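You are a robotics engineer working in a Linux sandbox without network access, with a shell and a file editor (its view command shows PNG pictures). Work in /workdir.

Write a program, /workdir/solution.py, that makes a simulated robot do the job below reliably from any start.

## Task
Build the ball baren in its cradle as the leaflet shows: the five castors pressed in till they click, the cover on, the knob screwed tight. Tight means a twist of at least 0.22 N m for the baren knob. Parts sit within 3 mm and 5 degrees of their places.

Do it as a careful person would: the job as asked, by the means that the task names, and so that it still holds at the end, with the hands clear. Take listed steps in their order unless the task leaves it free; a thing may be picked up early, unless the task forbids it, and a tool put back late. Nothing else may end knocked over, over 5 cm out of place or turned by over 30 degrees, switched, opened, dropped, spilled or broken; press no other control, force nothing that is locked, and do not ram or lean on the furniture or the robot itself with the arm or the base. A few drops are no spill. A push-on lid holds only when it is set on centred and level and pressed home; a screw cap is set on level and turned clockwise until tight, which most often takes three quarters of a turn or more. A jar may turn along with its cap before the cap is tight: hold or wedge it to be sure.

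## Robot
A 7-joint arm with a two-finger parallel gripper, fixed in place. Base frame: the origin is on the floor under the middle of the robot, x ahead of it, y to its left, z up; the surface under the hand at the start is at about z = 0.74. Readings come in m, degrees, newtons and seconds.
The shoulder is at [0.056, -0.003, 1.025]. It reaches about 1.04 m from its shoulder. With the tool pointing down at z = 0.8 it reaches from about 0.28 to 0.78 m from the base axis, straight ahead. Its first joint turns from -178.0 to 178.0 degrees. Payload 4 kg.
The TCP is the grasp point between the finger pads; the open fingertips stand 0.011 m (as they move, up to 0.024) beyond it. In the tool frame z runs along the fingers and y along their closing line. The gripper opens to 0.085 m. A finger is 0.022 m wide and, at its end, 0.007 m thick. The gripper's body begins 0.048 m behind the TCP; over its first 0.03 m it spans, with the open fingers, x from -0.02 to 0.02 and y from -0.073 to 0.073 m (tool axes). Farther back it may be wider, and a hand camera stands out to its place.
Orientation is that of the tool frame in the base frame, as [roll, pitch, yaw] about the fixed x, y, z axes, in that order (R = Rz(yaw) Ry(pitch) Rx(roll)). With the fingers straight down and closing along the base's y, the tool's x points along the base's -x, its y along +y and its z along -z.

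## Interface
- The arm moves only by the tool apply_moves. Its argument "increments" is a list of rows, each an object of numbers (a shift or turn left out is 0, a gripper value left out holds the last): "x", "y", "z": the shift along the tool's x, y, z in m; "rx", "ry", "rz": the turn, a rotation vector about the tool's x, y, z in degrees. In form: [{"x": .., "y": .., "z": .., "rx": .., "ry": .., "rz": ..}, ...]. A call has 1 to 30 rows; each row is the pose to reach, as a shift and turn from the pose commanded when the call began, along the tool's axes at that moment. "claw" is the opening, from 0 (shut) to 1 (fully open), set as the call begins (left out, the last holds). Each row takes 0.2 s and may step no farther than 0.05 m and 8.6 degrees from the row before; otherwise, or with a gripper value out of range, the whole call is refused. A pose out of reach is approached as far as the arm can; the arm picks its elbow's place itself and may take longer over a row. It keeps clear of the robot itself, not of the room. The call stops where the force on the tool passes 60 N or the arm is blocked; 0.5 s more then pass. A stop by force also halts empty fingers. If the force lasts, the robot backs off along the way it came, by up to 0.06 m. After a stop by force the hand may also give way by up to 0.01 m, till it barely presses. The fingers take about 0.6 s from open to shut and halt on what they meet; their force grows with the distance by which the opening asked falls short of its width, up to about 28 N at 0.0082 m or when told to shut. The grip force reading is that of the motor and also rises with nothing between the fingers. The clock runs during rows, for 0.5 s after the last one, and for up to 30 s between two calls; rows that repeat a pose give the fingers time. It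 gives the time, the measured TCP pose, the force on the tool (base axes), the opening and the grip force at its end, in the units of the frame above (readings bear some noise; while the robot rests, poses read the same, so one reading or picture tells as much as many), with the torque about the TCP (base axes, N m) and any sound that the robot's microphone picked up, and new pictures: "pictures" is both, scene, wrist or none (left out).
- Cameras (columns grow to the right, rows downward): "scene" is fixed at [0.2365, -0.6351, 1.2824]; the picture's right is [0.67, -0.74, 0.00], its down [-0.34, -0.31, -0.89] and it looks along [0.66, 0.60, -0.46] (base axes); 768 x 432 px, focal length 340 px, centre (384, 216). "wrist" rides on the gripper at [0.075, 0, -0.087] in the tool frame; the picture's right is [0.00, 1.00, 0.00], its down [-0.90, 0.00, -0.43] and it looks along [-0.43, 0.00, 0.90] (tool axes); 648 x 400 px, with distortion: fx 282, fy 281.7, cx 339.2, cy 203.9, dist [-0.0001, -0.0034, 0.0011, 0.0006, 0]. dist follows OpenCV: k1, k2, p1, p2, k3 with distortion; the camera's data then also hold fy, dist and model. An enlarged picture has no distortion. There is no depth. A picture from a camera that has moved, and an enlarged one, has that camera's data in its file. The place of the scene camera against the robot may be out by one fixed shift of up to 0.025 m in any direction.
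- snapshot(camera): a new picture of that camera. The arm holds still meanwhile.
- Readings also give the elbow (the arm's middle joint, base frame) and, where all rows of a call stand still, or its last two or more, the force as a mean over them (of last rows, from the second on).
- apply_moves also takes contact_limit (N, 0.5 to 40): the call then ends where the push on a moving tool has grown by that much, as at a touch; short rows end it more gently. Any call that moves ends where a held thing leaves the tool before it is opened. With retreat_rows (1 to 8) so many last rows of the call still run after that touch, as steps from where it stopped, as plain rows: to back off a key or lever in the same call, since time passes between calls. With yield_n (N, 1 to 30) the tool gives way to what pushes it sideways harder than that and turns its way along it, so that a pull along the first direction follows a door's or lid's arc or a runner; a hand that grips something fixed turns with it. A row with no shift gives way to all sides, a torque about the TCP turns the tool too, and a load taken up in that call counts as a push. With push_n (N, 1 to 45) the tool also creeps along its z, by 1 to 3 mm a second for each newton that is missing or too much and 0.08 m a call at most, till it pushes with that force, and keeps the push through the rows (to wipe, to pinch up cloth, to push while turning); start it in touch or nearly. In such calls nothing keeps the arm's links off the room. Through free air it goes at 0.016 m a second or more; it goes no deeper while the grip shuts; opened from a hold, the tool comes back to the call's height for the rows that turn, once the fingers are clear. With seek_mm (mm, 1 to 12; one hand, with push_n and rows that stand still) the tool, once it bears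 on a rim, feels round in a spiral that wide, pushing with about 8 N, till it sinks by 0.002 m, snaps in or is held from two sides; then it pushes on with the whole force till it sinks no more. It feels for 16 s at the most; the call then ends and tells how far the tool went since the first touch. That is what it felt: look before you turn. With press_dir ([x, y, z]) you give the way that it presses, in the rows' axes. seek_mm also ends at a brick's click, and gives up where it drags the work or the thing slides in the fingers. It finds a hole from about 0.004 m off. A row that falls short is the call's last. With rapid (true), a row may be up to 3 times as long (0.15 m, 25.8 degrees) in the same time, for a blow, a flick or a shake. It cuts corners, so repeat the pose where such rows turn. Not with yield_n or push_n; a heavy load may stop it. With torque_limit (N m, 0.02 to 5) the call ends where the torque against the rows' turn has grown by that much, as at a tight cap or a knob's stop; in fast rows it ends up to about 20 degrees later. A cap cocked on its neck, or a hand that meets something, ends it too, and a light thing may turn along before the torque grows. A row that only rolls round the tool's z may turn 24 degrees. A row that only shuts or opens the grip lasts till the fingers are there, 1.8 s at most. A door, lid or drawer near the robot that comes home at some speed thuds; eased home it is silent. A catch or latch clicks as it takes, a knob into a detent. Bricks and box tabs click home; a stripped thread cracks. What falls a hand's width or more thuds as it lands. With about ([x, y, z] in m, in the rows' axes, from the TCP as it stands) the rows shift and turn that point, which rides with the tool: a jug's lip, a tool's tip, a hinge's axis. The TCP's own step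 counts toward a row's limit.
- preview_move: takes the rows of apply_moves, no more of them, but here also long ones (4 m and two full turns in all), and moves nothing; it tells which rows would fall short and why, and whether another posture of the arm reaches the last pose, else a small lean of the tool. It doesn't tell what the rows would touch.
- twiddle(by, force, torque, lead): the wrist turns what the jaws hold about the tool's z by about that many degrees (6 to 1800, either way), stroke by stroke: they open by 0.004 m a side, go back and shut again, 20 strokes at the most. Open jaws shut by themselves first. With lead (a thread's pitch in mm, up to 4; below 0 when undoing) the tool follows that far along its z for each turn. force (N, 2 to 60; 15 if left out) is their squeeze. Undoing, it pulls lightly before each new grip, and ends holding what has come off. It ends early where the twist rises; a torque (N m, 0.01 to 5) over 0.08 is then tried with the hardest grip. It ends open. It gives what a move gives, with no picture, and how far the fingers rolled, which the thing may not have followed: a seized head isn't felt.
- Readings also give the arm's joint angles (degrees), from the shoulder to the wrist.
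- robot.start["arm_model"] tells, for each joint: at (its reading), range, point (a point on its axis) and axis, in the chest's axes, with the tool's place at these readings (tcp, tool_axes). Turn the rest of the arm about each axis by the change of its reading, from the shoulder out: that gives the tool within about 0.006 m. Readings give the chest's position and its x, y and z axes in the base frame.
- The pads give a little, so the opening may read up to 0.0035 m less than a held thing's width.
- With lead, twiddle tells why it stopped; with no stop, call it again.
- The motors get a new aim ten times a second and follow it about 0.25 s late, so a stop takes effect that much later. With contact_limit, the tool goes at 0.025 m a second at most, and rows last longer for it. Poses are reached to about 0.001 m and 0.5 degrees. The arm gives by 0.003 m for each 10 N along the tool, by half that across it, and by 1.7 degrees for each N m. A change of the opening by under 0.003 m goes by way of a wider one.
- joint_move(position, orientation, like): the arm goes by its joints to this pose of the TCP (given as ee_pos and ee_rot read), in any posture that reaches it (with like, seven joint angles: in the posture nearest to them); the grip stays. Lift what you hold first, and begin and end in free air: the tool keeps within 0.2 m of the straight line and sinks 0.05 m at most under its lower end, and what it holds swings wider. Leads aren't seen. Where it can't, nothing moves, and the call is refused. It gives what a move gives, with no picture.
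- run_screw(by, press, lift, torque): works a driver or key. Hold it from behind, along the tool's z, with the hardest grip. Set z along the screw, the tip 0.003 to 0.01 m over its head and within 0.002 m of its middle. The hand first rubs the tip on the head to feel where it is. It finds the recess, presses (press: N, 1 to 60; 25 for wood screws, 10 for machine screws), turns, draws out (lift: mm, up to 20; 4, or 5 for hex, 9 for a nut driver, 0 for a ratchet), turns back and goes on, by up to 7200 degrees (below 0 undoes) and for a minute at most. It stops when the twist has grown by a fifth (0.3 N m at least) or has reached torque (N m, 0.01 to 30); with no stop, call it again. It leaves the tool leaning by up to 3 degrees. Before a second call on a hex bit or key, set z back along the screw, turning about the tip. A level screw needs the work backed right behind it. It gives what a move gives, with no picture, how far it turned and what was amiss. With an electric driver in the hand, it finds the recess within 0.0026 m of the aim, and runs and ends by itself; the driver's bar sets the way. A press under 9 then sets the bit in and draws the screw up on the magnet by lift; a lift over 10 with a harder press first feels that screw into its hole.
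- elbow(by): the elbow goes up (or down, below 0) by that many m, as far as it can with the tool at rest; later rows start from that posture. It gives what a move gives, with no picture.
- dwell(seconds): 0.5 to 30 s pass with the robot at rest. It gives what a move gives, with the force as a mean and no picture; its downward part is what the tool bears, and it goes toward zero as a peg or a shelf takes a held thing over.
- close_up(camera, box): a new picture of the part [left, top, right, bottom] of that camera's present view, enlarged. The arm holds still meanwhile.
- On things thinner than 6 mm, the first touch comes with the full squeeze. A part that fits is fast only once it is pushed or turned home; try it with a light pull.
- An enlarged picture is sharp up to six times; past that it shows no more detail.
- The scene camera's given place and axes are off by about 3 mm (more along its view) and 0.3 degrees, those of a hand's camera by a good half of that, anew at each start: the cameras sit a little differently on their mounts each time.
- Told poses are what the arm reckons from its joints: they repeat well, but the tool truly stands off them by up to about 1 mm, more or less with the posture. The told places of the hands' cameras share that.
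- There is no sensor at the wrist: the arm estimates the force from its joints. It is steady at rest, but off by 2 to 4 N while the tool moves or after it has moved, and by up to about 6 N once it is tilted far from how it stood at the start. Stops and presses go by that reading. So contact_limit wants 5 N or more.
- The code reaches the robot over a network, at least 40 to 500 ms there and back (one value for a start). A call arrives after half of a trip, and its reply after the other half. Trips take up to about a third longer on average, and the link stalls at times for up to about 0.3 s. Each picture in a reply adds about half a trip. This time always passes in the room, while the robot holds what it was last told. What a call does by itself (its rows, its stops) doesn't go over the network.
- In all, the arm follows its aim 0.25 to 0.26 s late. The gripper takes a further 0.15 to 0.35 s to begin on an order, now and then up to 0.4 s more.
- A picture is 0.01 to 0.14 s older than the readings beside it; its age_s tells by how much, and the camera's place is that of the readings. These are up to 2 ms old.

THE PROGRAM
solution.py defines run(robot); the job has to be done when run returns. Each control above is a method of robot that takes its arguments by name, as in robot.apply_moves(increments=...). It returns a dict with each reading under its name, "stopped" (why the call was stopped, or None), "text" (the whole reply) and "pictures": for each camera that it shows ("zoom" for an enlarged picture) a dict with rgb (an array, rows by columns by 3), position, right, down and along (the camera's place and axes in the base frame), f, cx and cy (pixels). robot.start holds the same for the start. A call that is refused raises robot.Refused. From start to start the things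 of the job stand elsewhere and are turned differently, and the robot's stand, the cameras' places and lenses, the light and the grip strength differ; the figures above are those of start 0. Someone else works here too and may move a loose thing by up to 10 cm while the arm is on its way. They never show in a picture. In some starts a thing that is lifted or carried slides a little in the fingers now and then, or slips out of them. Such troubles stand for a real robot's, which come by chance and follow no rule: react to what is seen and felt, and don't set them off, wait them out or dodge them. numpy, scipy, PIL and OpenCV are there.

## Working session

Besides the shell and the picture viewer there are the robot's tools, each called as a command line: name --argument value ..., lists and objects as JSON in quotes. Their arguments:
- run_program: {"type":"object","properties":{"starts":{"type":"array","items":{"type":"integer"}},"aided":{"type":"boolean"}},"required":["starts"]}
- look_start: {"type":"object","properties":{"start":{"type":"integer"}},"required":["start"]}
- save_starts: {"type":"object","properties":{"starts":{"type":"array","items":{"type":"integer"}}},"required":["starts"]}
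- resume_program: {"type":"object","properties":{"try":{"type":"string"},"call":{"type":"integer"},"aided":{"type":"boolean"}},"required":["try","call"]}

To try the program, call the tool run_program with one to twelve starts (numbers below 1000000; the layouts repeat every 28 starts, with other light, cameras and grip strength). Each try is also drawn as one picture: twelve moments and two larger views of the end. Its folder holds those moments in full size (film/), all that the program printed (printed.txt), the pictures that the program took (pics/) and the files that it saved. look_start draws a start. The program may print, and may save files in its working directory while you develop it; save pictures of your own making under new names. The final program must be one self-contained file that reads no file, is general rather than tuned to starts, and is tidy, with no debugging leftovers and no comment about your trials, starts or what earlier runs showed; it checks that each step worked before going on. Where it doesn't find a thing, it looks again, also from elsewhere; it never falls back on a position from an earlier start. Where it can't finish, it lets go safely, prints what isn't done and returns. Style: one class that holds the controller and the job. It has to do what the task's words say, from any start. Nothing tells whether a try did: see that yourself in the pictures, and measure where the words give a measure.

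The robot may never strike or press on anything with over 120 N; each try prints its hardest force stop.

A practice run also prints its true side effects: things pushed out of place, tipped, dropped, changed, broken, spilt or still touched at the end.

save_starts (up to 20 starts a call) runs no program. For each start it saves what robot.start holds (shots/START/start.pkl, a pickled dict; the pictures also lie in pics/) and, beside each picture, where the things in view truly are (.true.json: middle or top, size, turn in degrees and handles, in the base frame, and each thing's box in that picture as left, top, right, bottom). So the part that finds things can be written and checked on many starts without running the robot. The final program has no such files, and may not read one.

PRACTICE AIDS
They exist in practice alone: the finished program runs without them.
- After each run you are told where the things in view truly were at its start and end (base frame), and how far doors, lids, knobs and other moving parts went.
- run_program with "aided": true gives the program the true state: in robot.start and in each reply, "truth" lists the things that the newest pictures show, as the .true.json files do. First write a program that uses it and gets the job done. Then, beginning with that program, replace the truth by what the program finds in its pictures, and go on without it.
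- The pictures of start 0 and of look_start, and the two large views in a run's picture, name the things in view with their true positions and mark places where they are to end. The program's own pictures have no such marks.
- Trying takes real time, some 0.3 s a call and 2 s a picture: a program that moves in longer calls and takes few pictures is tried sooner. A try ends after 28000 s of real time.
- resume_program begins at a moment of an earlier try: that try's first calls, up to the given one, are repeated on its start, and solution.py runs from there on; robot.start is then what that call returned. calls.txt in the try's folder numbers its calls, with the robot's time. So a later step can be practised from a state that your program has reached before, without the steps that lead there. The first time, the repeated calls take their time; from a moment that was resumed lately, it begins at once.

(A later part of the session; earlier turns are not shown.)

run_program --starts '[56,57,58,60,61,62,63,64,65,69]' --aided true

```text
start 56: the program crashed; ended at 497 s after 274 calls; force stops 0; side effects: baren castor4 is still touched; picture: runs/018_start56/film.png
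truly, at the start (base frame, m): baren cover middle [0.617, -0.32, 0.751], turned 99.0 degrees; ball castor middle [0.689, 0.045, 0.754], turned -115.0 degrees; ball castor middle [0.637, 0.197, 0.754], turned 177.0 degrees; ball castor middle [0.408, -0.079, 0.754], turned 120.0 degrees; ball castor middle [0.709, -0.101, 0.754], turned -26.0 degrees; ball castor middle [0.457, -0.096, 0.754], turned -134.0 degrees; baren knob middle [0.515, -0.207, 0.756], turned 154.0 degrees; baren sole middle [0.6, -0.1, 0.784], turned -90.0 degrees
truly, at the end (base frame, m): baren cover middle [0.617, -0.32, 0.751], turned 99.0 degrees; ball castor middle [0.606, -0.136, 0.764], turned -56.0 degrees; ball castor middle [0.65, -0.099, 0.78], turned 165.0 degrees; ball castor middle [0.607, -0.064, 0.764], turned 68.0 degrees; ball castor middle [0.564, -0.077, 0.764], turned -69.0 degrees; ball castor middle [0.564, -0.123, 0.844], turned -18.0 degrees; baren knob middle [0.515, -0.207, 0.756], turned 154.0 degrees; baren sole middle [0.6, -0.1, 0.784], turned -90.0 degrees; baren leaflet middle [0.905, 0.016, 0.873], turned -105.0 degrees; folded teal t-shirt middle [0.675, -0.524, 0.771], turned -89.0 degrees; folded teal t-shirt middle [0.685, -0.52, 0.75], turned -91.0 degrees; orange t-shirt middle [0.425, -0.556, 0.772], its own corners (two of the hem, then the upper outer ends) [[0.457, -0.577, 0.741], [0.457, -0.558, 0.743], [0.409, -0.465, 0.741], [0.489, -0.617, 0.746]], the middle of its top edge [0.314, -0.59, 0.744], 21% lying open
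AttributeError: 'set' object has no attribute 'radians'

The above exception was the direct cause of the following exception:

Traceback (most recent call last):
  File "solution.py", line 1290, in run
    b.build()
    ~~~~~~~^^
  File "solution.py", line 1193, in build
    self.free_hand()
    ~~~~~~~~~~~~~~^^
  File "solution.py", line 1186, in free_hand
    self.set_down()
    ~~~~~~~~~~~~~^^
  File "solution.py", line 1264, in f
    r = orig(self, *a, **k)
  File "solution.py", line 1067, in set_down
    for axis in tilted_axes({*kind.rests, kind.topples}, 12):
                ~~~~~~~~~~~^^^^^^^^^^^^^^^^^^^^^^^^^^^^^^^^^
  File "solution.py", line 359, in tilted_axes
    for tilt in np.radians(tilts):
                ~~~~~~~~~~^^^^^^^
TypeError: loop of ufunc does not support argument 0 of type set which has no callable radians method

start 57: the program crashed; ended at 136 s after 94 calls; force stops 0; side effects: baren castor3 is still touched; picture: runs/018_start57/film.png
truly, at the start (base frame, m): baren cover middle [0.587, 0.299, 0.751], turned -36.0 degrees; ball castor middle [0.165, 0.513, 0.754], turned -160.0 degrees; ball castor middle [0.153, 0.612, 0.754], turned -14.0 degrees; ball castor middle [0.321, 0.357, 0.754], turned 171.0 degrees; ball castor middle [0.251, 0.357, 0.754], turned -141.0 degrees; ball castor middle [0.248, 0.444, 0.754], turned 86.0 degrees; baren knob middle [0.445, 0.276, 0.756], turned -134.0 degrees
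truly, at the end (base frame, m): baren cover middle [0.587, 0.299, 0.751], turned -36.0 degrees; ball castor middle [0.165, 0.513, 0.754], turned -160.0 degrees; ball castor middle [0.153, 0.612, 0.754], turned -14.0 degrees; ball castor middle [0.321, 0.357, 0.754], turned 171.0 degrees; ball castor middle [0.431, 0.444, 0.859], turned -142.0 degrees; ball castor middle [0.248, 0.444, 0.754], turned 86.0 degrees; baren knob middle [0.445, 0.276, 0.756], turned -134.0 degrees; baren sole middle [0.459, 0.459, 0.789], turned -45.0 degrees; baren leaflet middle [0.593, 0.699, 0.873], turned -62.0 degrees; diamond pattern ring middle [0.138, 0.711, 0.748], turned -31.0 degrees; ribbed ring middle [0.194, 0.767, 0.748], turned -57.0 degrees
AttributeError: 'set' object has no attribute 'radians'

The above exception was the direct cause of the following exception:

Traceback (most recent call last):
  File "solution.py", line 1290, in run
    b.build()
    ~~~~~~~^^
  File "solution.py", line 1193, in build
    self.free_hand()
    ~~~~~~~~~~~~~~^^
  File "solution.py", line 1186, in free_hand
    self.set_down()
    ~~~~~~~~~~~~~^^
  File "solution.py", line 1264, in f
    r = orig(self, *a, **k)
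  File "solution.py", line 1067, in set_down
    for axis in tilted_axes({*kind.rests, kind.topples}, 12):
                ~~~~~~~~~~~^^^^^^^^^^^^^^^^^^^^^^^^^^^^^^^^^
  File "solution.py", line 359, in tilted_axes
    for tilt in np.radians(tilts):
                ~~~~~~~~~~^^^^^^^
TypeError: loop of ufunc does not support argument 0 of type set which has no callable radians method

start 58: the program crashed; ended at 393 s after 254 calls; force stops 0; side effects: baren castor3 is still touched; picture: runs/018_start58/film.png
truly, at the start (base frame, m): baren cover middle [0.53, -0.384, 0.751], turned 72.0 degrees; ball castor middle [0.405, 0.055, 0.754], turned 47.0 degrees; ball castor middle [0.442, 0.115, 0.754], turned 158.0 degrees; ball castor middle [0.466, -0.106, 0.754], turned -152.0 degrees; ball castor middle [0.693, -0.115, 0.754], turned 132.0 degrees; ball castor middle [0.404, -0.138, 0.754], turned 139.0 degrees; baren knob middle [0.686, -0.351, 0.756], turned 165.0 degrees; baren sole middle [0.6, -0.2, 0.784], turned -90.0 degrees; orange t-shirt middle [0.425, -0.656, 0.772], its own corners (two of the hem, then the upper outer ends) [[0.457, -0.677, 0.741], [0.457, -0.658, 0.743], [0.41, -0.565, 0.741], [0.489, -0.717, 0.746]], the middle of its top edge [0.314, -0.69, 0.744], 21% lying open
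truly, at the end (base frame, m): baren cover middle [0.53, -0.384, 0.751], turned 72.0 degrees; ball castor middle [0.633, -0.2, 0.764], turned -13.0 degrees; ball castor middle [0.546, -0.109, 0.754], turned -23.0 degrees; ball castor middle [0.607, -0.164, 0.764], turned 26.0 degrees; ball castor middle [0.55, -0.066, 0.854], turned 97.0 degrees; ball castor middle [0.607, -0.236, 0.764], turned 71.0 degrees; baren knob middle [0.686, -0.351, 0.756], turned 165.0 degrees; baren sole middle [0.6, -0.2, 0.784], turned -90.0 degrees; diamond pattern ring middle [0.55, 0.205, 0.748], turned -76.0 degrees; ribbed ring middle [0.63, 0.205, 0.748], turned -102.0 degrees; baren leaflet middle [0.881, -0.167, 0.873], turned -80.0 degrees; roller handle middle [0.695, 0.245, 0.77], turned 90.0 degrees; striped ring middle [0.55, 0.29, 0.748], turned -96.0 degrees; end disc middle [0.63, 0.29, 0.745], turned -90.0 degrees
AttributeError: 'set' object has no attribute 'radians'

The above exception was the direct cause of the following exception:

Traceback (most recent call last):
  File "solution.py", line 1290, in run
    b.build()
    ~~~~~~~^^
  File "solution.py", line 1193, in build
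    self.free_hand()
    ~~~~~~~~~~~~~~^^
  File "solution.py", line 1186, in free_hand
    self.set_down()
    ~~~~~~~~~~~~~^^
  File "solution.py", line 1264, in f
    r = orig(self, *a, **k)
  File "solution.py", line 1067, in set_down
    for axis in tilted_axes({*kind.rests, kind.topples}, 12):
                ~~~~~~~~~~~^^^^^^^^^^^^^^^^^^^^^^^^^^^^^^^^^
  File "solution.py", line 359, in tilted_axes
    for tilt in np.radians(tilts):
                ~~~~~~~~~~^^^^^^^
TypeError: loop of ufunc does not support argument 0 of type set which has no callable radians method

start 60: the program crashed; ended at 419 s after 234 calls; force stops 0; side effects: baren castor1 is still touched; picture: runs/018_start60/film.png
truly, at the start (base frame, m): baren cover middle [0.554, 0.358, 0.751], turned -38.0 degrees; ball castor middle [0.288, 0.386, 0.754], turned -137.0 degrees; ball castor middle [0.433, 0.596, 0.754], turned -143.0 degrees; ball castor middle [0.261, 0.456, 0.754], turned -140.0 degrees; ball castor middle [0.209, 0.701, 0.754], turned 52.0 degrees; ball castor middle [0.362, 0.713, 0.754], turned 43.0 degrees; baren knob middle [0.372, 0.339, 0.756], turned 132.0 degrees; baren sole middle [0.46, 0.46, 0.784], turned -45.0 degrees
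truly, at the end (base frame, m): baren cover middle [0.554, 0.358, 0.751], turned -38.0 degrees; ball castor middle [0.541, 0.396, 0.757], turned 167.0 degrees; ball castor middle [0.246, 0.457, 0.832], turned -170.0 degrees; ball castor middle [0.483, 0.483, 0.764], turned 140.0 degrees; ball castor middle [0.251, 0.765, 0.754], turned -119.0 degrees; ball castor middle [0.439, 0.49, 0.764], turned -54.0 degrees; baren knob middle [0.372, 0.339, 0.756], turned 132.0 degrees; baren sole middle [0.459, 0.459, 0.784], turned -45.0 degrees; ribbed ring middle [0.194, 0.767, 0.748], turned -57.0 degrees; baren leaflet middle [0.607, 0.734, 0.873], turned -34.0 degrees
AttributeError: 'set' object has no attribute 'radians'

The above exception was the direct cause of the following exception:

Traceback (most recent call last):
  File "solution.py", line 1290, in run
    b.build()
    ~~~~~~~^^
  File "solution.py", line 1193, in build
    self.free_hand()
    ~~~~~~~~~~~~~~^^
  File "solution.py", line 1186, in free_hand
    self.set_down()
    ~~~~~~~~~~~~~^^
  File "solution.py", line 1264, in f
    r = orig(self, *a, **k)
  File "solution.py", line 1067, in set_down
    for axis in tilted_axes({*kind.rests, kind.topples}, 12):
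                ~~~~~~~~~~~^^^^^^^^^^^^^^^^^^^^^^^^^^^^^^^^^
  File "solution.py", line 359, in tilted_axes
    for tilt in np.radians(tilts):
                ~~~~~~~~~~^^^^^^^
TypeError: loop of ufunc does not support argument 0 of type set which has no callable radians method

start 61: the program crashed; ended at 335 s after 215 calls; force stops 0; side effects: baren castor0 is still touched; picture: runs/018_start61/film.png
truly, at the start (base frame, m): baren cover middle [0.671, 0.247, 0.751], turned 139.0 degrees; ball castor middle [0.267, 0.537, 0.754], turned 24.0 degrees; ball castor middle [0.638, 0.483, 0.754], turned 113.0 degrees; ball castor middle [0.538, 0.472, 0.754], turned -133.0 degrees; ball castor middle [0.436, 0.552, 0.754], turned 148.0 degrees; ball castor middle [0.636, 0.421, 0.754], turned 131.0 degrees; baren knob middle [0.444, 0.261, 0.756], turned 160.0 degrees; baren sole middle [0.566, 0.353, 0.784], turned -45.0 degrees; orange t-shirt middle [0.764, -0.093, 0.772], its own corners (two of the hem, then the upper outer ends) [[0.802, -0.085, 0.741], [0.789, -0.072, 0.743], [0.689, -0.04, 0.741], [0.853, -0.091, 0.746]], the middle of its top edge [0.709, -0.195, 0.744], 21% lying open; folded teal t-shirt middle [0.919, 0.106, 0.771], turned -44.0 degrees
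truly, at the end (base frame, m): baren cover middle [0.673, 0.245, 0.751], turned 140.0 degrees; ball castor middle [0.596, 0.334, 0.843], turned -116.0 degrees; ball castor middle [0.545, 0.384, 0.764], turned 96.0 degrees; ball castor middle [0.633, 0.3, 0.751], turned -153.0 degrees; ball castor middle [0.589, 0.377, 0.764], turned 153.0 degrees; ball castor middle [0.543, 0.483, 0.754], turned -162.0 degrees; baren knob middle [0.444, 0.261, 0.756], turned 160.0 degrees; baren sole middle [0.565, 0.354, 0.784], turned -45.0 degrees; baren leaflet middle [0.717, 0.599, 0.873], turned -47.0 degrees; folded teal t-shirt middle [0.919, 0.106, 0.771], turned -44.0 degrees; folded teal t-shirt middle [0.923, 0.116, 0.75], turned -46.0 degrees; orange t-shirt middle [0.764, -0.093, 0.772], its own corners (two of the hem, then the upper outer ends) [[0.802, -0.085, 0.741], [0.789, -0.072, 0.743], [0.689, -0.04, 0.741], [0.853, -0.091, 0.746]], the middle of its top edge [0.709, -0.195, 0.744], 21% lying open
AttributeError: 'set' object has no attribute 'radians'

The above exception was the direct cause of the following exception:

Traceback (most recent call last):
  File "solution.py", line 1290, in run
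    b.build()
    ~~~~~~~^^
  File "solution.py", line 1193, in build
    self.free_hand()
    ~~~~~~~~~~~~~~^^
  File "solution.py", line 1186, in free_hand
    self.set_down()
    ~~~~~~~~~~~~~^^
  File "solution.py", line 1264, in f
    r = orig(self, *a, **k)
  File "solution.py", line 1067, in set_down
    for axis in tilted_axes({*kind.rests, kind.topples}, 12):
                ~~~~~~~~~~~^^^^^^^^^^^^^^^^^^^^^^^^^^^^^^^^^
  File "solution.py", line 359, in tilted_axes
    for tilt in np.radians(tilts):
                ~~~~~~~~~~^^^^^^^
TypeError: loop of ufunc does not support argument 0 of type set which has no callable radians method

start 62: the program crashed; ended at 395 s after 218 calls; force stops 0; side effects: baren castor1 is still touched; picture: runs/018_start62/film.png
truly, at the start (base frame, m): baren cover middle [0.633, 0.26, 0.751], turned 170.0 degrees; ball castor middle [0.247, 0.48, 0.754], turned 119.0 degrees; ball castor middle [0.511, 0.508, 0.754], turned -5.0 degrees; ball castor middle [0.562, 0.544, 0.754], turned 178.0 degrees; ball castor middle [0.194, 0.452, 0.754], turned -162.0 degrees; ball castor middle [0.487, 0.605, 0.754], turned -81.0 degrees; baren knob middle [0.563, 0.035, 0.756], turned -60.0 degrees; diamond pattern ring middle [0.209, 0.64, 0.748], turned -31.0 degrees; striped ring middle [0.148, 0.7, 0.748], turned -51.0 degrees; ribbed ring middle [0.265, 0.696, 0.748], turned -57.0 degrees; end disc middle [0.205, 0.757, 0.745], turned -45.0 degrees; roller arbor middle [0.113, 0.82, 0.847], turned -45.0 degrees; roller handle middle [0.283, 0.771, 0.77], turned 135.0 degrees
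truly, at the end (base frame, m): baren cover middle [0.633, 0.26, 0.751], turned 170.0 degrees; ball castor middle [0.614, 0.578, 0.751], turned 79.0 degrees; ball castor middle [0.514, 0.527, 0.83], turned -15.0 degrees; ball castor middle [0.52, 0.615, 0.754], turned -118.0 degrees; ball castor middle [0.492, 0.505, 0.752], turned 62.0 degrees; ball castor middle [0.553, 0.412, 0.764], turned -73.0 degrees; baren knob middle [0.563, 0.035, 0.756], turned -60.0 degrees; baren sole middle [0.53, 0.389, 0.784], turned -45.0 degrees; baren leaflet middle [0.658, 0.686, 0.873], turned -36.0 degrees; ribbed ring middle [0.265, 0.696, 0.748], turned -57.0 degrees; diamond pattern ring middle [0.209, 0.64, 0.748], turned -31.0 degrees; roller handle middle [0.283, 0.771, 0.77], turned 135.0 degrees; end disc middle [0.205, 0.757, 0.745], turned -45.0 degrees; striped ring middle [0.148, 0.7, 0.748], turned -51.0 degrees
AttributeError: 'set' object has no attribute 'radians'

The above exception was the direct cause of the following exception:

Traceback (most recent call last):
  File "solution.py", line 1290, in run
    b.build()
    ~~~~~~~^^
  File "solution.py", line 1193, in build
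    self.free_hand()
    ~~~~~~~~~~~~~~^^
  File "solution.py", line 1186, in free_hand
    self.set_down()
    ~~~~~~~~~~~~~^^
  File "solution.py", line 1264, in f
    r = orig(self, *a, **k)
  File "solution.py", line 1067, in set_down
    for axis in tilted_axes({*kind.rests, kind.topples}, 12):
                ~~~~~~~~~~~^^^^^^^^^^^^^^^^^^^^^^^^^^^^^^^^^
  File "solution.py", line 359, in tilted_axes
    for tilt in np.radians(tilts):
                ~~~~~~~~~~^^^^^^^
TypeError: loop of ufunc does not support argument 0 of type set which has no callable radians method

start 63: the program crashed; ended at 389 s after 238 calls; force stops 0; side effects: baren castor1 is still touched; picture: runs/018_start63/film.png
truly, at the start (base frame, m): baren cover middle [0.418, -0.304, 0.751], turned 176.0 degrees; ball castor middle [0.612, 0.002, 0.754], turned -48.0 degrees; ball castor middle [0.355, -0.01, 0.754], turned 150.0 degrees; ball castor middle [0.664, 0.108, 0.754], turned 121.0 degrees; ball castor middle [0.359, -0.117, 0.754], turned -116.0 degrees; ball castor middle [0.422, -0.13, 0.754], turned -18.0 degrees; baren knob middle [0.376, -0.417, 0.756], turned 173.0 degrees; baren sole middle [0.55, -0.15, 0.784], turned -90.0 degrees; orange t-shirt middle [0.375, -0.606, 0.772], its own corners (two of the hem, then the upper outer ends) [[0.407, -0.628, 0.741], [0.407, -0.608, 0.743], [0.359, -0.516, 0.741], [0.439, -0.668, 0.746]], the middle of its top edge [0.264, -0.64, 0.744], 21% lying open
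truly, at the end (base frame, m): baren cover middle [0.418, -0.304, 0.751], turned 176.0 degrees; ball castor middle [0.556, -0.186, 0.764], turned -135.0 degrees; ball castor middle [0.619, -0.051, 0.834], turned 14.0 degrees; ball castor middle [0.557, -0.114, 0.764], turned 17.0 degrees; ball castor middle [0.514, -0.172, 0.764], turned -71.0 degrees; ball castor middle [0.583, -0.15, 0.764], turned -6.0 degrees; baren knob middle [0.376, -0.417, 0.756], turned 173.0 degrees; baren sole middle [0.55, -0.15, 0.784], turned -91.0 degrees; baren leaflet middle [0.899, -0.121, 0.873], turned -86.0 degrees; ribbed ring middle [0.58, 0.255, 0.748], turned -102.0 degrees; diamond pattern ring middle [0.5, 0.255, 0.748], turned -76.0 degrees; roller handle middle [0.645, 0.295, 0.77], turned 90.0 degrees; end disc middle [0.58, 0.34, 0.745], turned -90.0 degrees; striped ring middle [0.5, 0.34, 0.748], turned -96.0 degrees
AttributeError: 'set' object has no attribute 'radians'

The above exception was the direct cause of the following exception:

Traceback (most recent call last):
  File "solution.py", line 1290, in run
    b.build()
    ~~~~~~~^^
  File "solution.py", line 1193, in build
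    self.free_hand()
    ~~~~~~~~~~~~~~^^
  File "solution.py", line 1186, in free_hand
    self.set_down()
    ~~~~~~~~~~~~~^^
  File "solution.py", line 1264, in f
    r = orig(self, *a, **k)
  File "solution.py", line 1067, in set_down
    for axis in tilted_axes({*kind.rests, kind.topples}, 12):
                ~~~~~~~~~~~^^^^^^^^^^^^^^^^^^^^^^^^^^^^^^^^^
  File "solution.py", line 359, in tilted_axes
    for tilt in np.radians(tilts):
                ~~~~~~~~~~^^^^^^^
TypeError: loop of ufunc does not support argument 0 of type set which has no callable radians method

start 64: the program crashed; ended at 507 s after 326 calls; force stops 0; side effects: baren castor0 is still touched; picture: runs/018_start64/film.png
truly, at the start (base frame, m): baren cover middle [0.49, -0.3, 0.751], turned -151.0 degrees; ball castor middle [0.777, -0.092, 0.754], turned 146.0 degrees; ball castor middle [0.44, 0.202, 0.754], turned -73.0 degrees; ball castor middle [0.593, -0.052, 0.754], turned -80.0 degrees; ball castor middle [0.728, -0.057, 0.754], turned 83.0 degrees; ball castor middle [0.473, -0.005, 0.754], turned 172.0 degrees; baren knob middle [0.773, -0.18, 0.756], turned 106.0 degrees; orange t-shirt middle [0.425, -0.606, 0.772], its own corners (two of the hem, then the upper outer ends) [[0.457, -0.627, 0.741], [0.457, -0.608, 0.743], [0.409, -0.515, 0.741], [0.489, -0.667, 0.746]], the middle of its top edge [0.314, -0.64, 0.744], 21% lying open
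truly, at the end (base frame, m): baren cover middle [0.49, -0.3, 0.751], turned -151.0 degrees; ball castor middle [0.706, -0.161, 0.834], turned 110.0 degrees; ball castor middle [0.564, -0.172, 0.764], turned -31.0 degrees; ball castor middle [0.607, -0.186, 0.764], turned -42.0 degrees; ball castor middle [0.607, -0.114, 0.764], turned -48.0 degrees; ball castor middle [0.565, -0.127, 0.764], turned -134.0 degrees; baren knob middle [0.773, -0.18, 0.756], turned 106.0 degrees; baren sole middle [0.6, -0.15, 0.784], turned -91.0 degrees; baren leaflet middle [0.939, -0.018, 0.873], turned -92.0 degrees; ribbed ring middle [0.63, 0.255, 0.748], turned -102.0 degrees
AttributeError: 'set' object has no attribute 'radians'

The above exception was the direct cause of the following exception:

Traceback (most recent call last):
  File "solution.py", line 1290, in run
    b.build()
    ~~~~~~~^^
  File "solution.py", line 1193, in build
    self.free_hand()
    ~~~~~~~~~~~~~~^^
  File "solution.py", line 1186, in free_hand
    self.set_down()
    ~~~~~~~~~~~~~^^
  File "solution.py", line 1264, in f
    r = orig(self, *a, **k)
  File "solution.py", line 1067, in set_down
    for axis in tilted_axes({*kind.rests, kind.topples}, 12):
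                ~~~~~~~~~~~^^^^^^^^^^^^^^^^^^^^^^^^^^^^^^^^^
  File "solution.py", line 359, in tilted_axes
    for tilt in np.radians(tilts):
                ~~~~~~~~~~^^^^^^^
TypeError: loop of ufunc does not support argument 0 of type set which has no callable radians method

start 65: the program crashed; ended at 486 s after 267 calls; force stops 0; side effects: baren castor2 is still touched; picture: runs/018_start65/film.png
truly, at the start (base frame, m): baren cover middle [0.364, -0.18, 0.751], turned -86.0 degrees; ball castor middle [0.51, 0.271, 0.754], turned 79.0 degrees; ball castor middle [0.632, 0.109, 0.754], turned -147.0 degrees; ball castor middle [0.711, 0.204, 0.754], turned 105.0 degrees; ball castor middle [0.365, 0.115, 0.754], turned -58.0 degrees; ball castor middle [0.631, 0.197, 0.754], turned 150.0 degrees; baren knob middle [0.513, -0.172, 0.756], turned -25.0 degrees; diamond pattern ring middle [0.5, 0.355, 0.748], turned -76.0 degrees; ribbed ring middle [0.58, 0.355, 0.748], turned -102.0 degrees; roller handle middle [0.645, 0.395, 0.77], turned 90.0 degrees; striped ring middle [0.5, 0.44, 0.748], turned -96.0 degrees; end disc middle [0.58, 0.44, 0.745], turned -90.0 degrees; baren sole middle [0.55, -0.05, 0.784], turned -90.0 degrees; roller arbor middle [0.56, 0.55, 0.847], turned -90.0 degrees; baren leaflet middle [0.778, -0.051, 0.873], turned -88.0 degrees
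truly, at the end (base frame, m): baren cover middle [0.364, -0.18, 0.751], turned -86.0 degrees; ball castor middle [0.422, 0.269, 0.754], turned 102.0 degrees; ball castor middle [0.557, -0.014, 0.764], turned 162.0 degrees; ball castor middle [0.516, -0.072, 0.843], turned -158.0 degrees; ball castor middle [0.557, -0.086, 0.764], turned -159.0 degrees; ball castor middle [0.583, -0.05, 0.764], turned 124.0 degrees; baren knob middle [0.513, -0.172, 0.756], turned -25.0 degrees; baren sole middle [0.55, -0.05, 0.784], turned -90.0 degrees; baren leaflet middle [0.778, -0.051, 0.873], turned -88.0 degrees; folded teal t-shirt middle [0.625, -0.474, 0.771], turned -89.0 degrees; folded teal t-shirt middle [0.635, -0.47, 0.75], turned -91.0 degrees; orange t-shirt middle [0.375, -0.506, 0.772], its own corners (two of the hem, then the upper outer ends) [[0.407, -0.527, 0.741], [0.407, -0.508, 0.743], [0.359, -0.415, 0.741], [0.439, -0.567, 0.746]], the middle of its top edge [0.264, -0.54, 0.744], 21% lying open
AttributeError: 'set' object has no attribute 'radians'

The above exception was the direct cause of the following exception:

Traceback (most recent call last):
  File "solution.py", line 1290, in run
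    b.build()
    ~~~~~~~^^
  File "solution.py", line 1193, in build
    self.free_hand()
    ~~~~~~~~~~~~~~^^
  File "solution.py", line 1186, in free_hand
    self.set_down()
    ~~~~~~~~~~~~~^^
  File "solution.py", line 1264, in f
    r = orig(self, *a, **k)
  File "solution.py", line 1067, in set_down
    for axis in tilted_axes({*kind.rests, kind.topples}, 12):
                ~~~~~~~~~~~^^^^^^^^^^^^^^^^^^^^^^^^^^^^^^^^^
  File "solution.py", line 359, in tilted_axes
    for tilt in np.radians(tilts):
                ~~~~~~~~~~^^^^^^^
TypeError: loop of ufunc does not support argument 0 of type set which has no callable radians method

start 69: the program crashed; ended at 256 s after 161 calls; force stops 0; side effects: baren sole tipped; baren castor1 is still touched; picture: runs/018_start69/film.png
truly, at the start (base frame, m): baren cover middle [0.675, 0.313, 0.751], turned 73.0 degrees; ball castor middle [0.457, 0.625, 0.754], turned -171.0 degrees; ball castor middle [0.412, 0.307, 0.754], turned -27.0 degrees; ball castor middle [0.339, 0.46, 0.754], turned -34.0 degrees; ball castor middle [0.2, 0.468, 0.754], turned -162.0 degrees; baren knob middle [0.604, 0.198, 0.756], turned -74.0 degrees; diamond pattern ring middle [0.209, 0.64, 0.748], turned -31.0 degrees; striped ring middle [0.148, 0.7, 0.748], turned -51.0 degrees; ribbed ring middle [0.265, 0.696, 0.748], turned -57.0 degrees; end disc middle [0.205, 0.757, 0.745], turned -45.0 degrees; baren sole middle [0.53, 0.389, 0.784], turned -45.0 degrees; roller handle middle [0.283, 0.771, 0.77], turned 135.0 degrees; roller arbor middle [0.113, 0.82, 0.847], turned -45.0 degrees
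truly, at the end (base frame, m): baren cover middle [0.675, 0.313, 0.751], turned 73.0 degrees; ball castor middle [0.265, 0.376, 0.754], turned 3.0 degrees; ball castor middle [0.571, 0.371, 0.822], turned -109.0 degrees; ball castor middle [0.42, 0.406, 0.754], turned -159.0 degrees; ball castor middle [0.339, 0.46, 0.754], turned -34.0 degrees; ball castor middle [0.209, 0.458, 0.751], turned -147.0 degrees; baren knob middle [0.604, 0.198, 0.756], turned -74.0 degrees; baren sole middle [0.491, 0.35, 0.809], turned -38.0 degrees; baren leaflet middle [0.719, 0.577, 0.873], turned -43.0 degrees; folded teal t-shirt middle [0.888, 0.152, 0.75], turned -46.0 degrees; folded teal t-shirt middle [0.884, 0.142, 0.771], turned -44.0 degrees
AttributeError: 'set' object has no attribute 'radians'

The above exception was the direct cause of the following exception:

Traceback (most recent call last):
  File "solution.py", line 1290, in run
    b.build()
    ~~~~~~~^^
  File "solution.py", line 1193, in build
    self.free_hand()
    ~~~~~~~~~~~~~~^^
  File "solution.py", line 1186, in free_hand
    self.set_down()
    ~~~~~~~~~~~~~^^
  File "solution.py", line 1264, in f
    r = orig(self, *a, **k)
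  File "solution.py", line 1067, in set_down
    for axis in tilted_axes({*kind.rests, kind.topples}, 12):
                ~~~~~~~~~~~^^^^^^^^^^^^^^^^^^^^^^^^^^^^^^^^^
  File "solution.py", line 359, in tilted_axes
    for tilt in np.radians(tilts):
                ~~~~~~~~~~^^^^^^^
TypeError: loop of ufunc does not support argument 0 of type set which has no callable radians method
```

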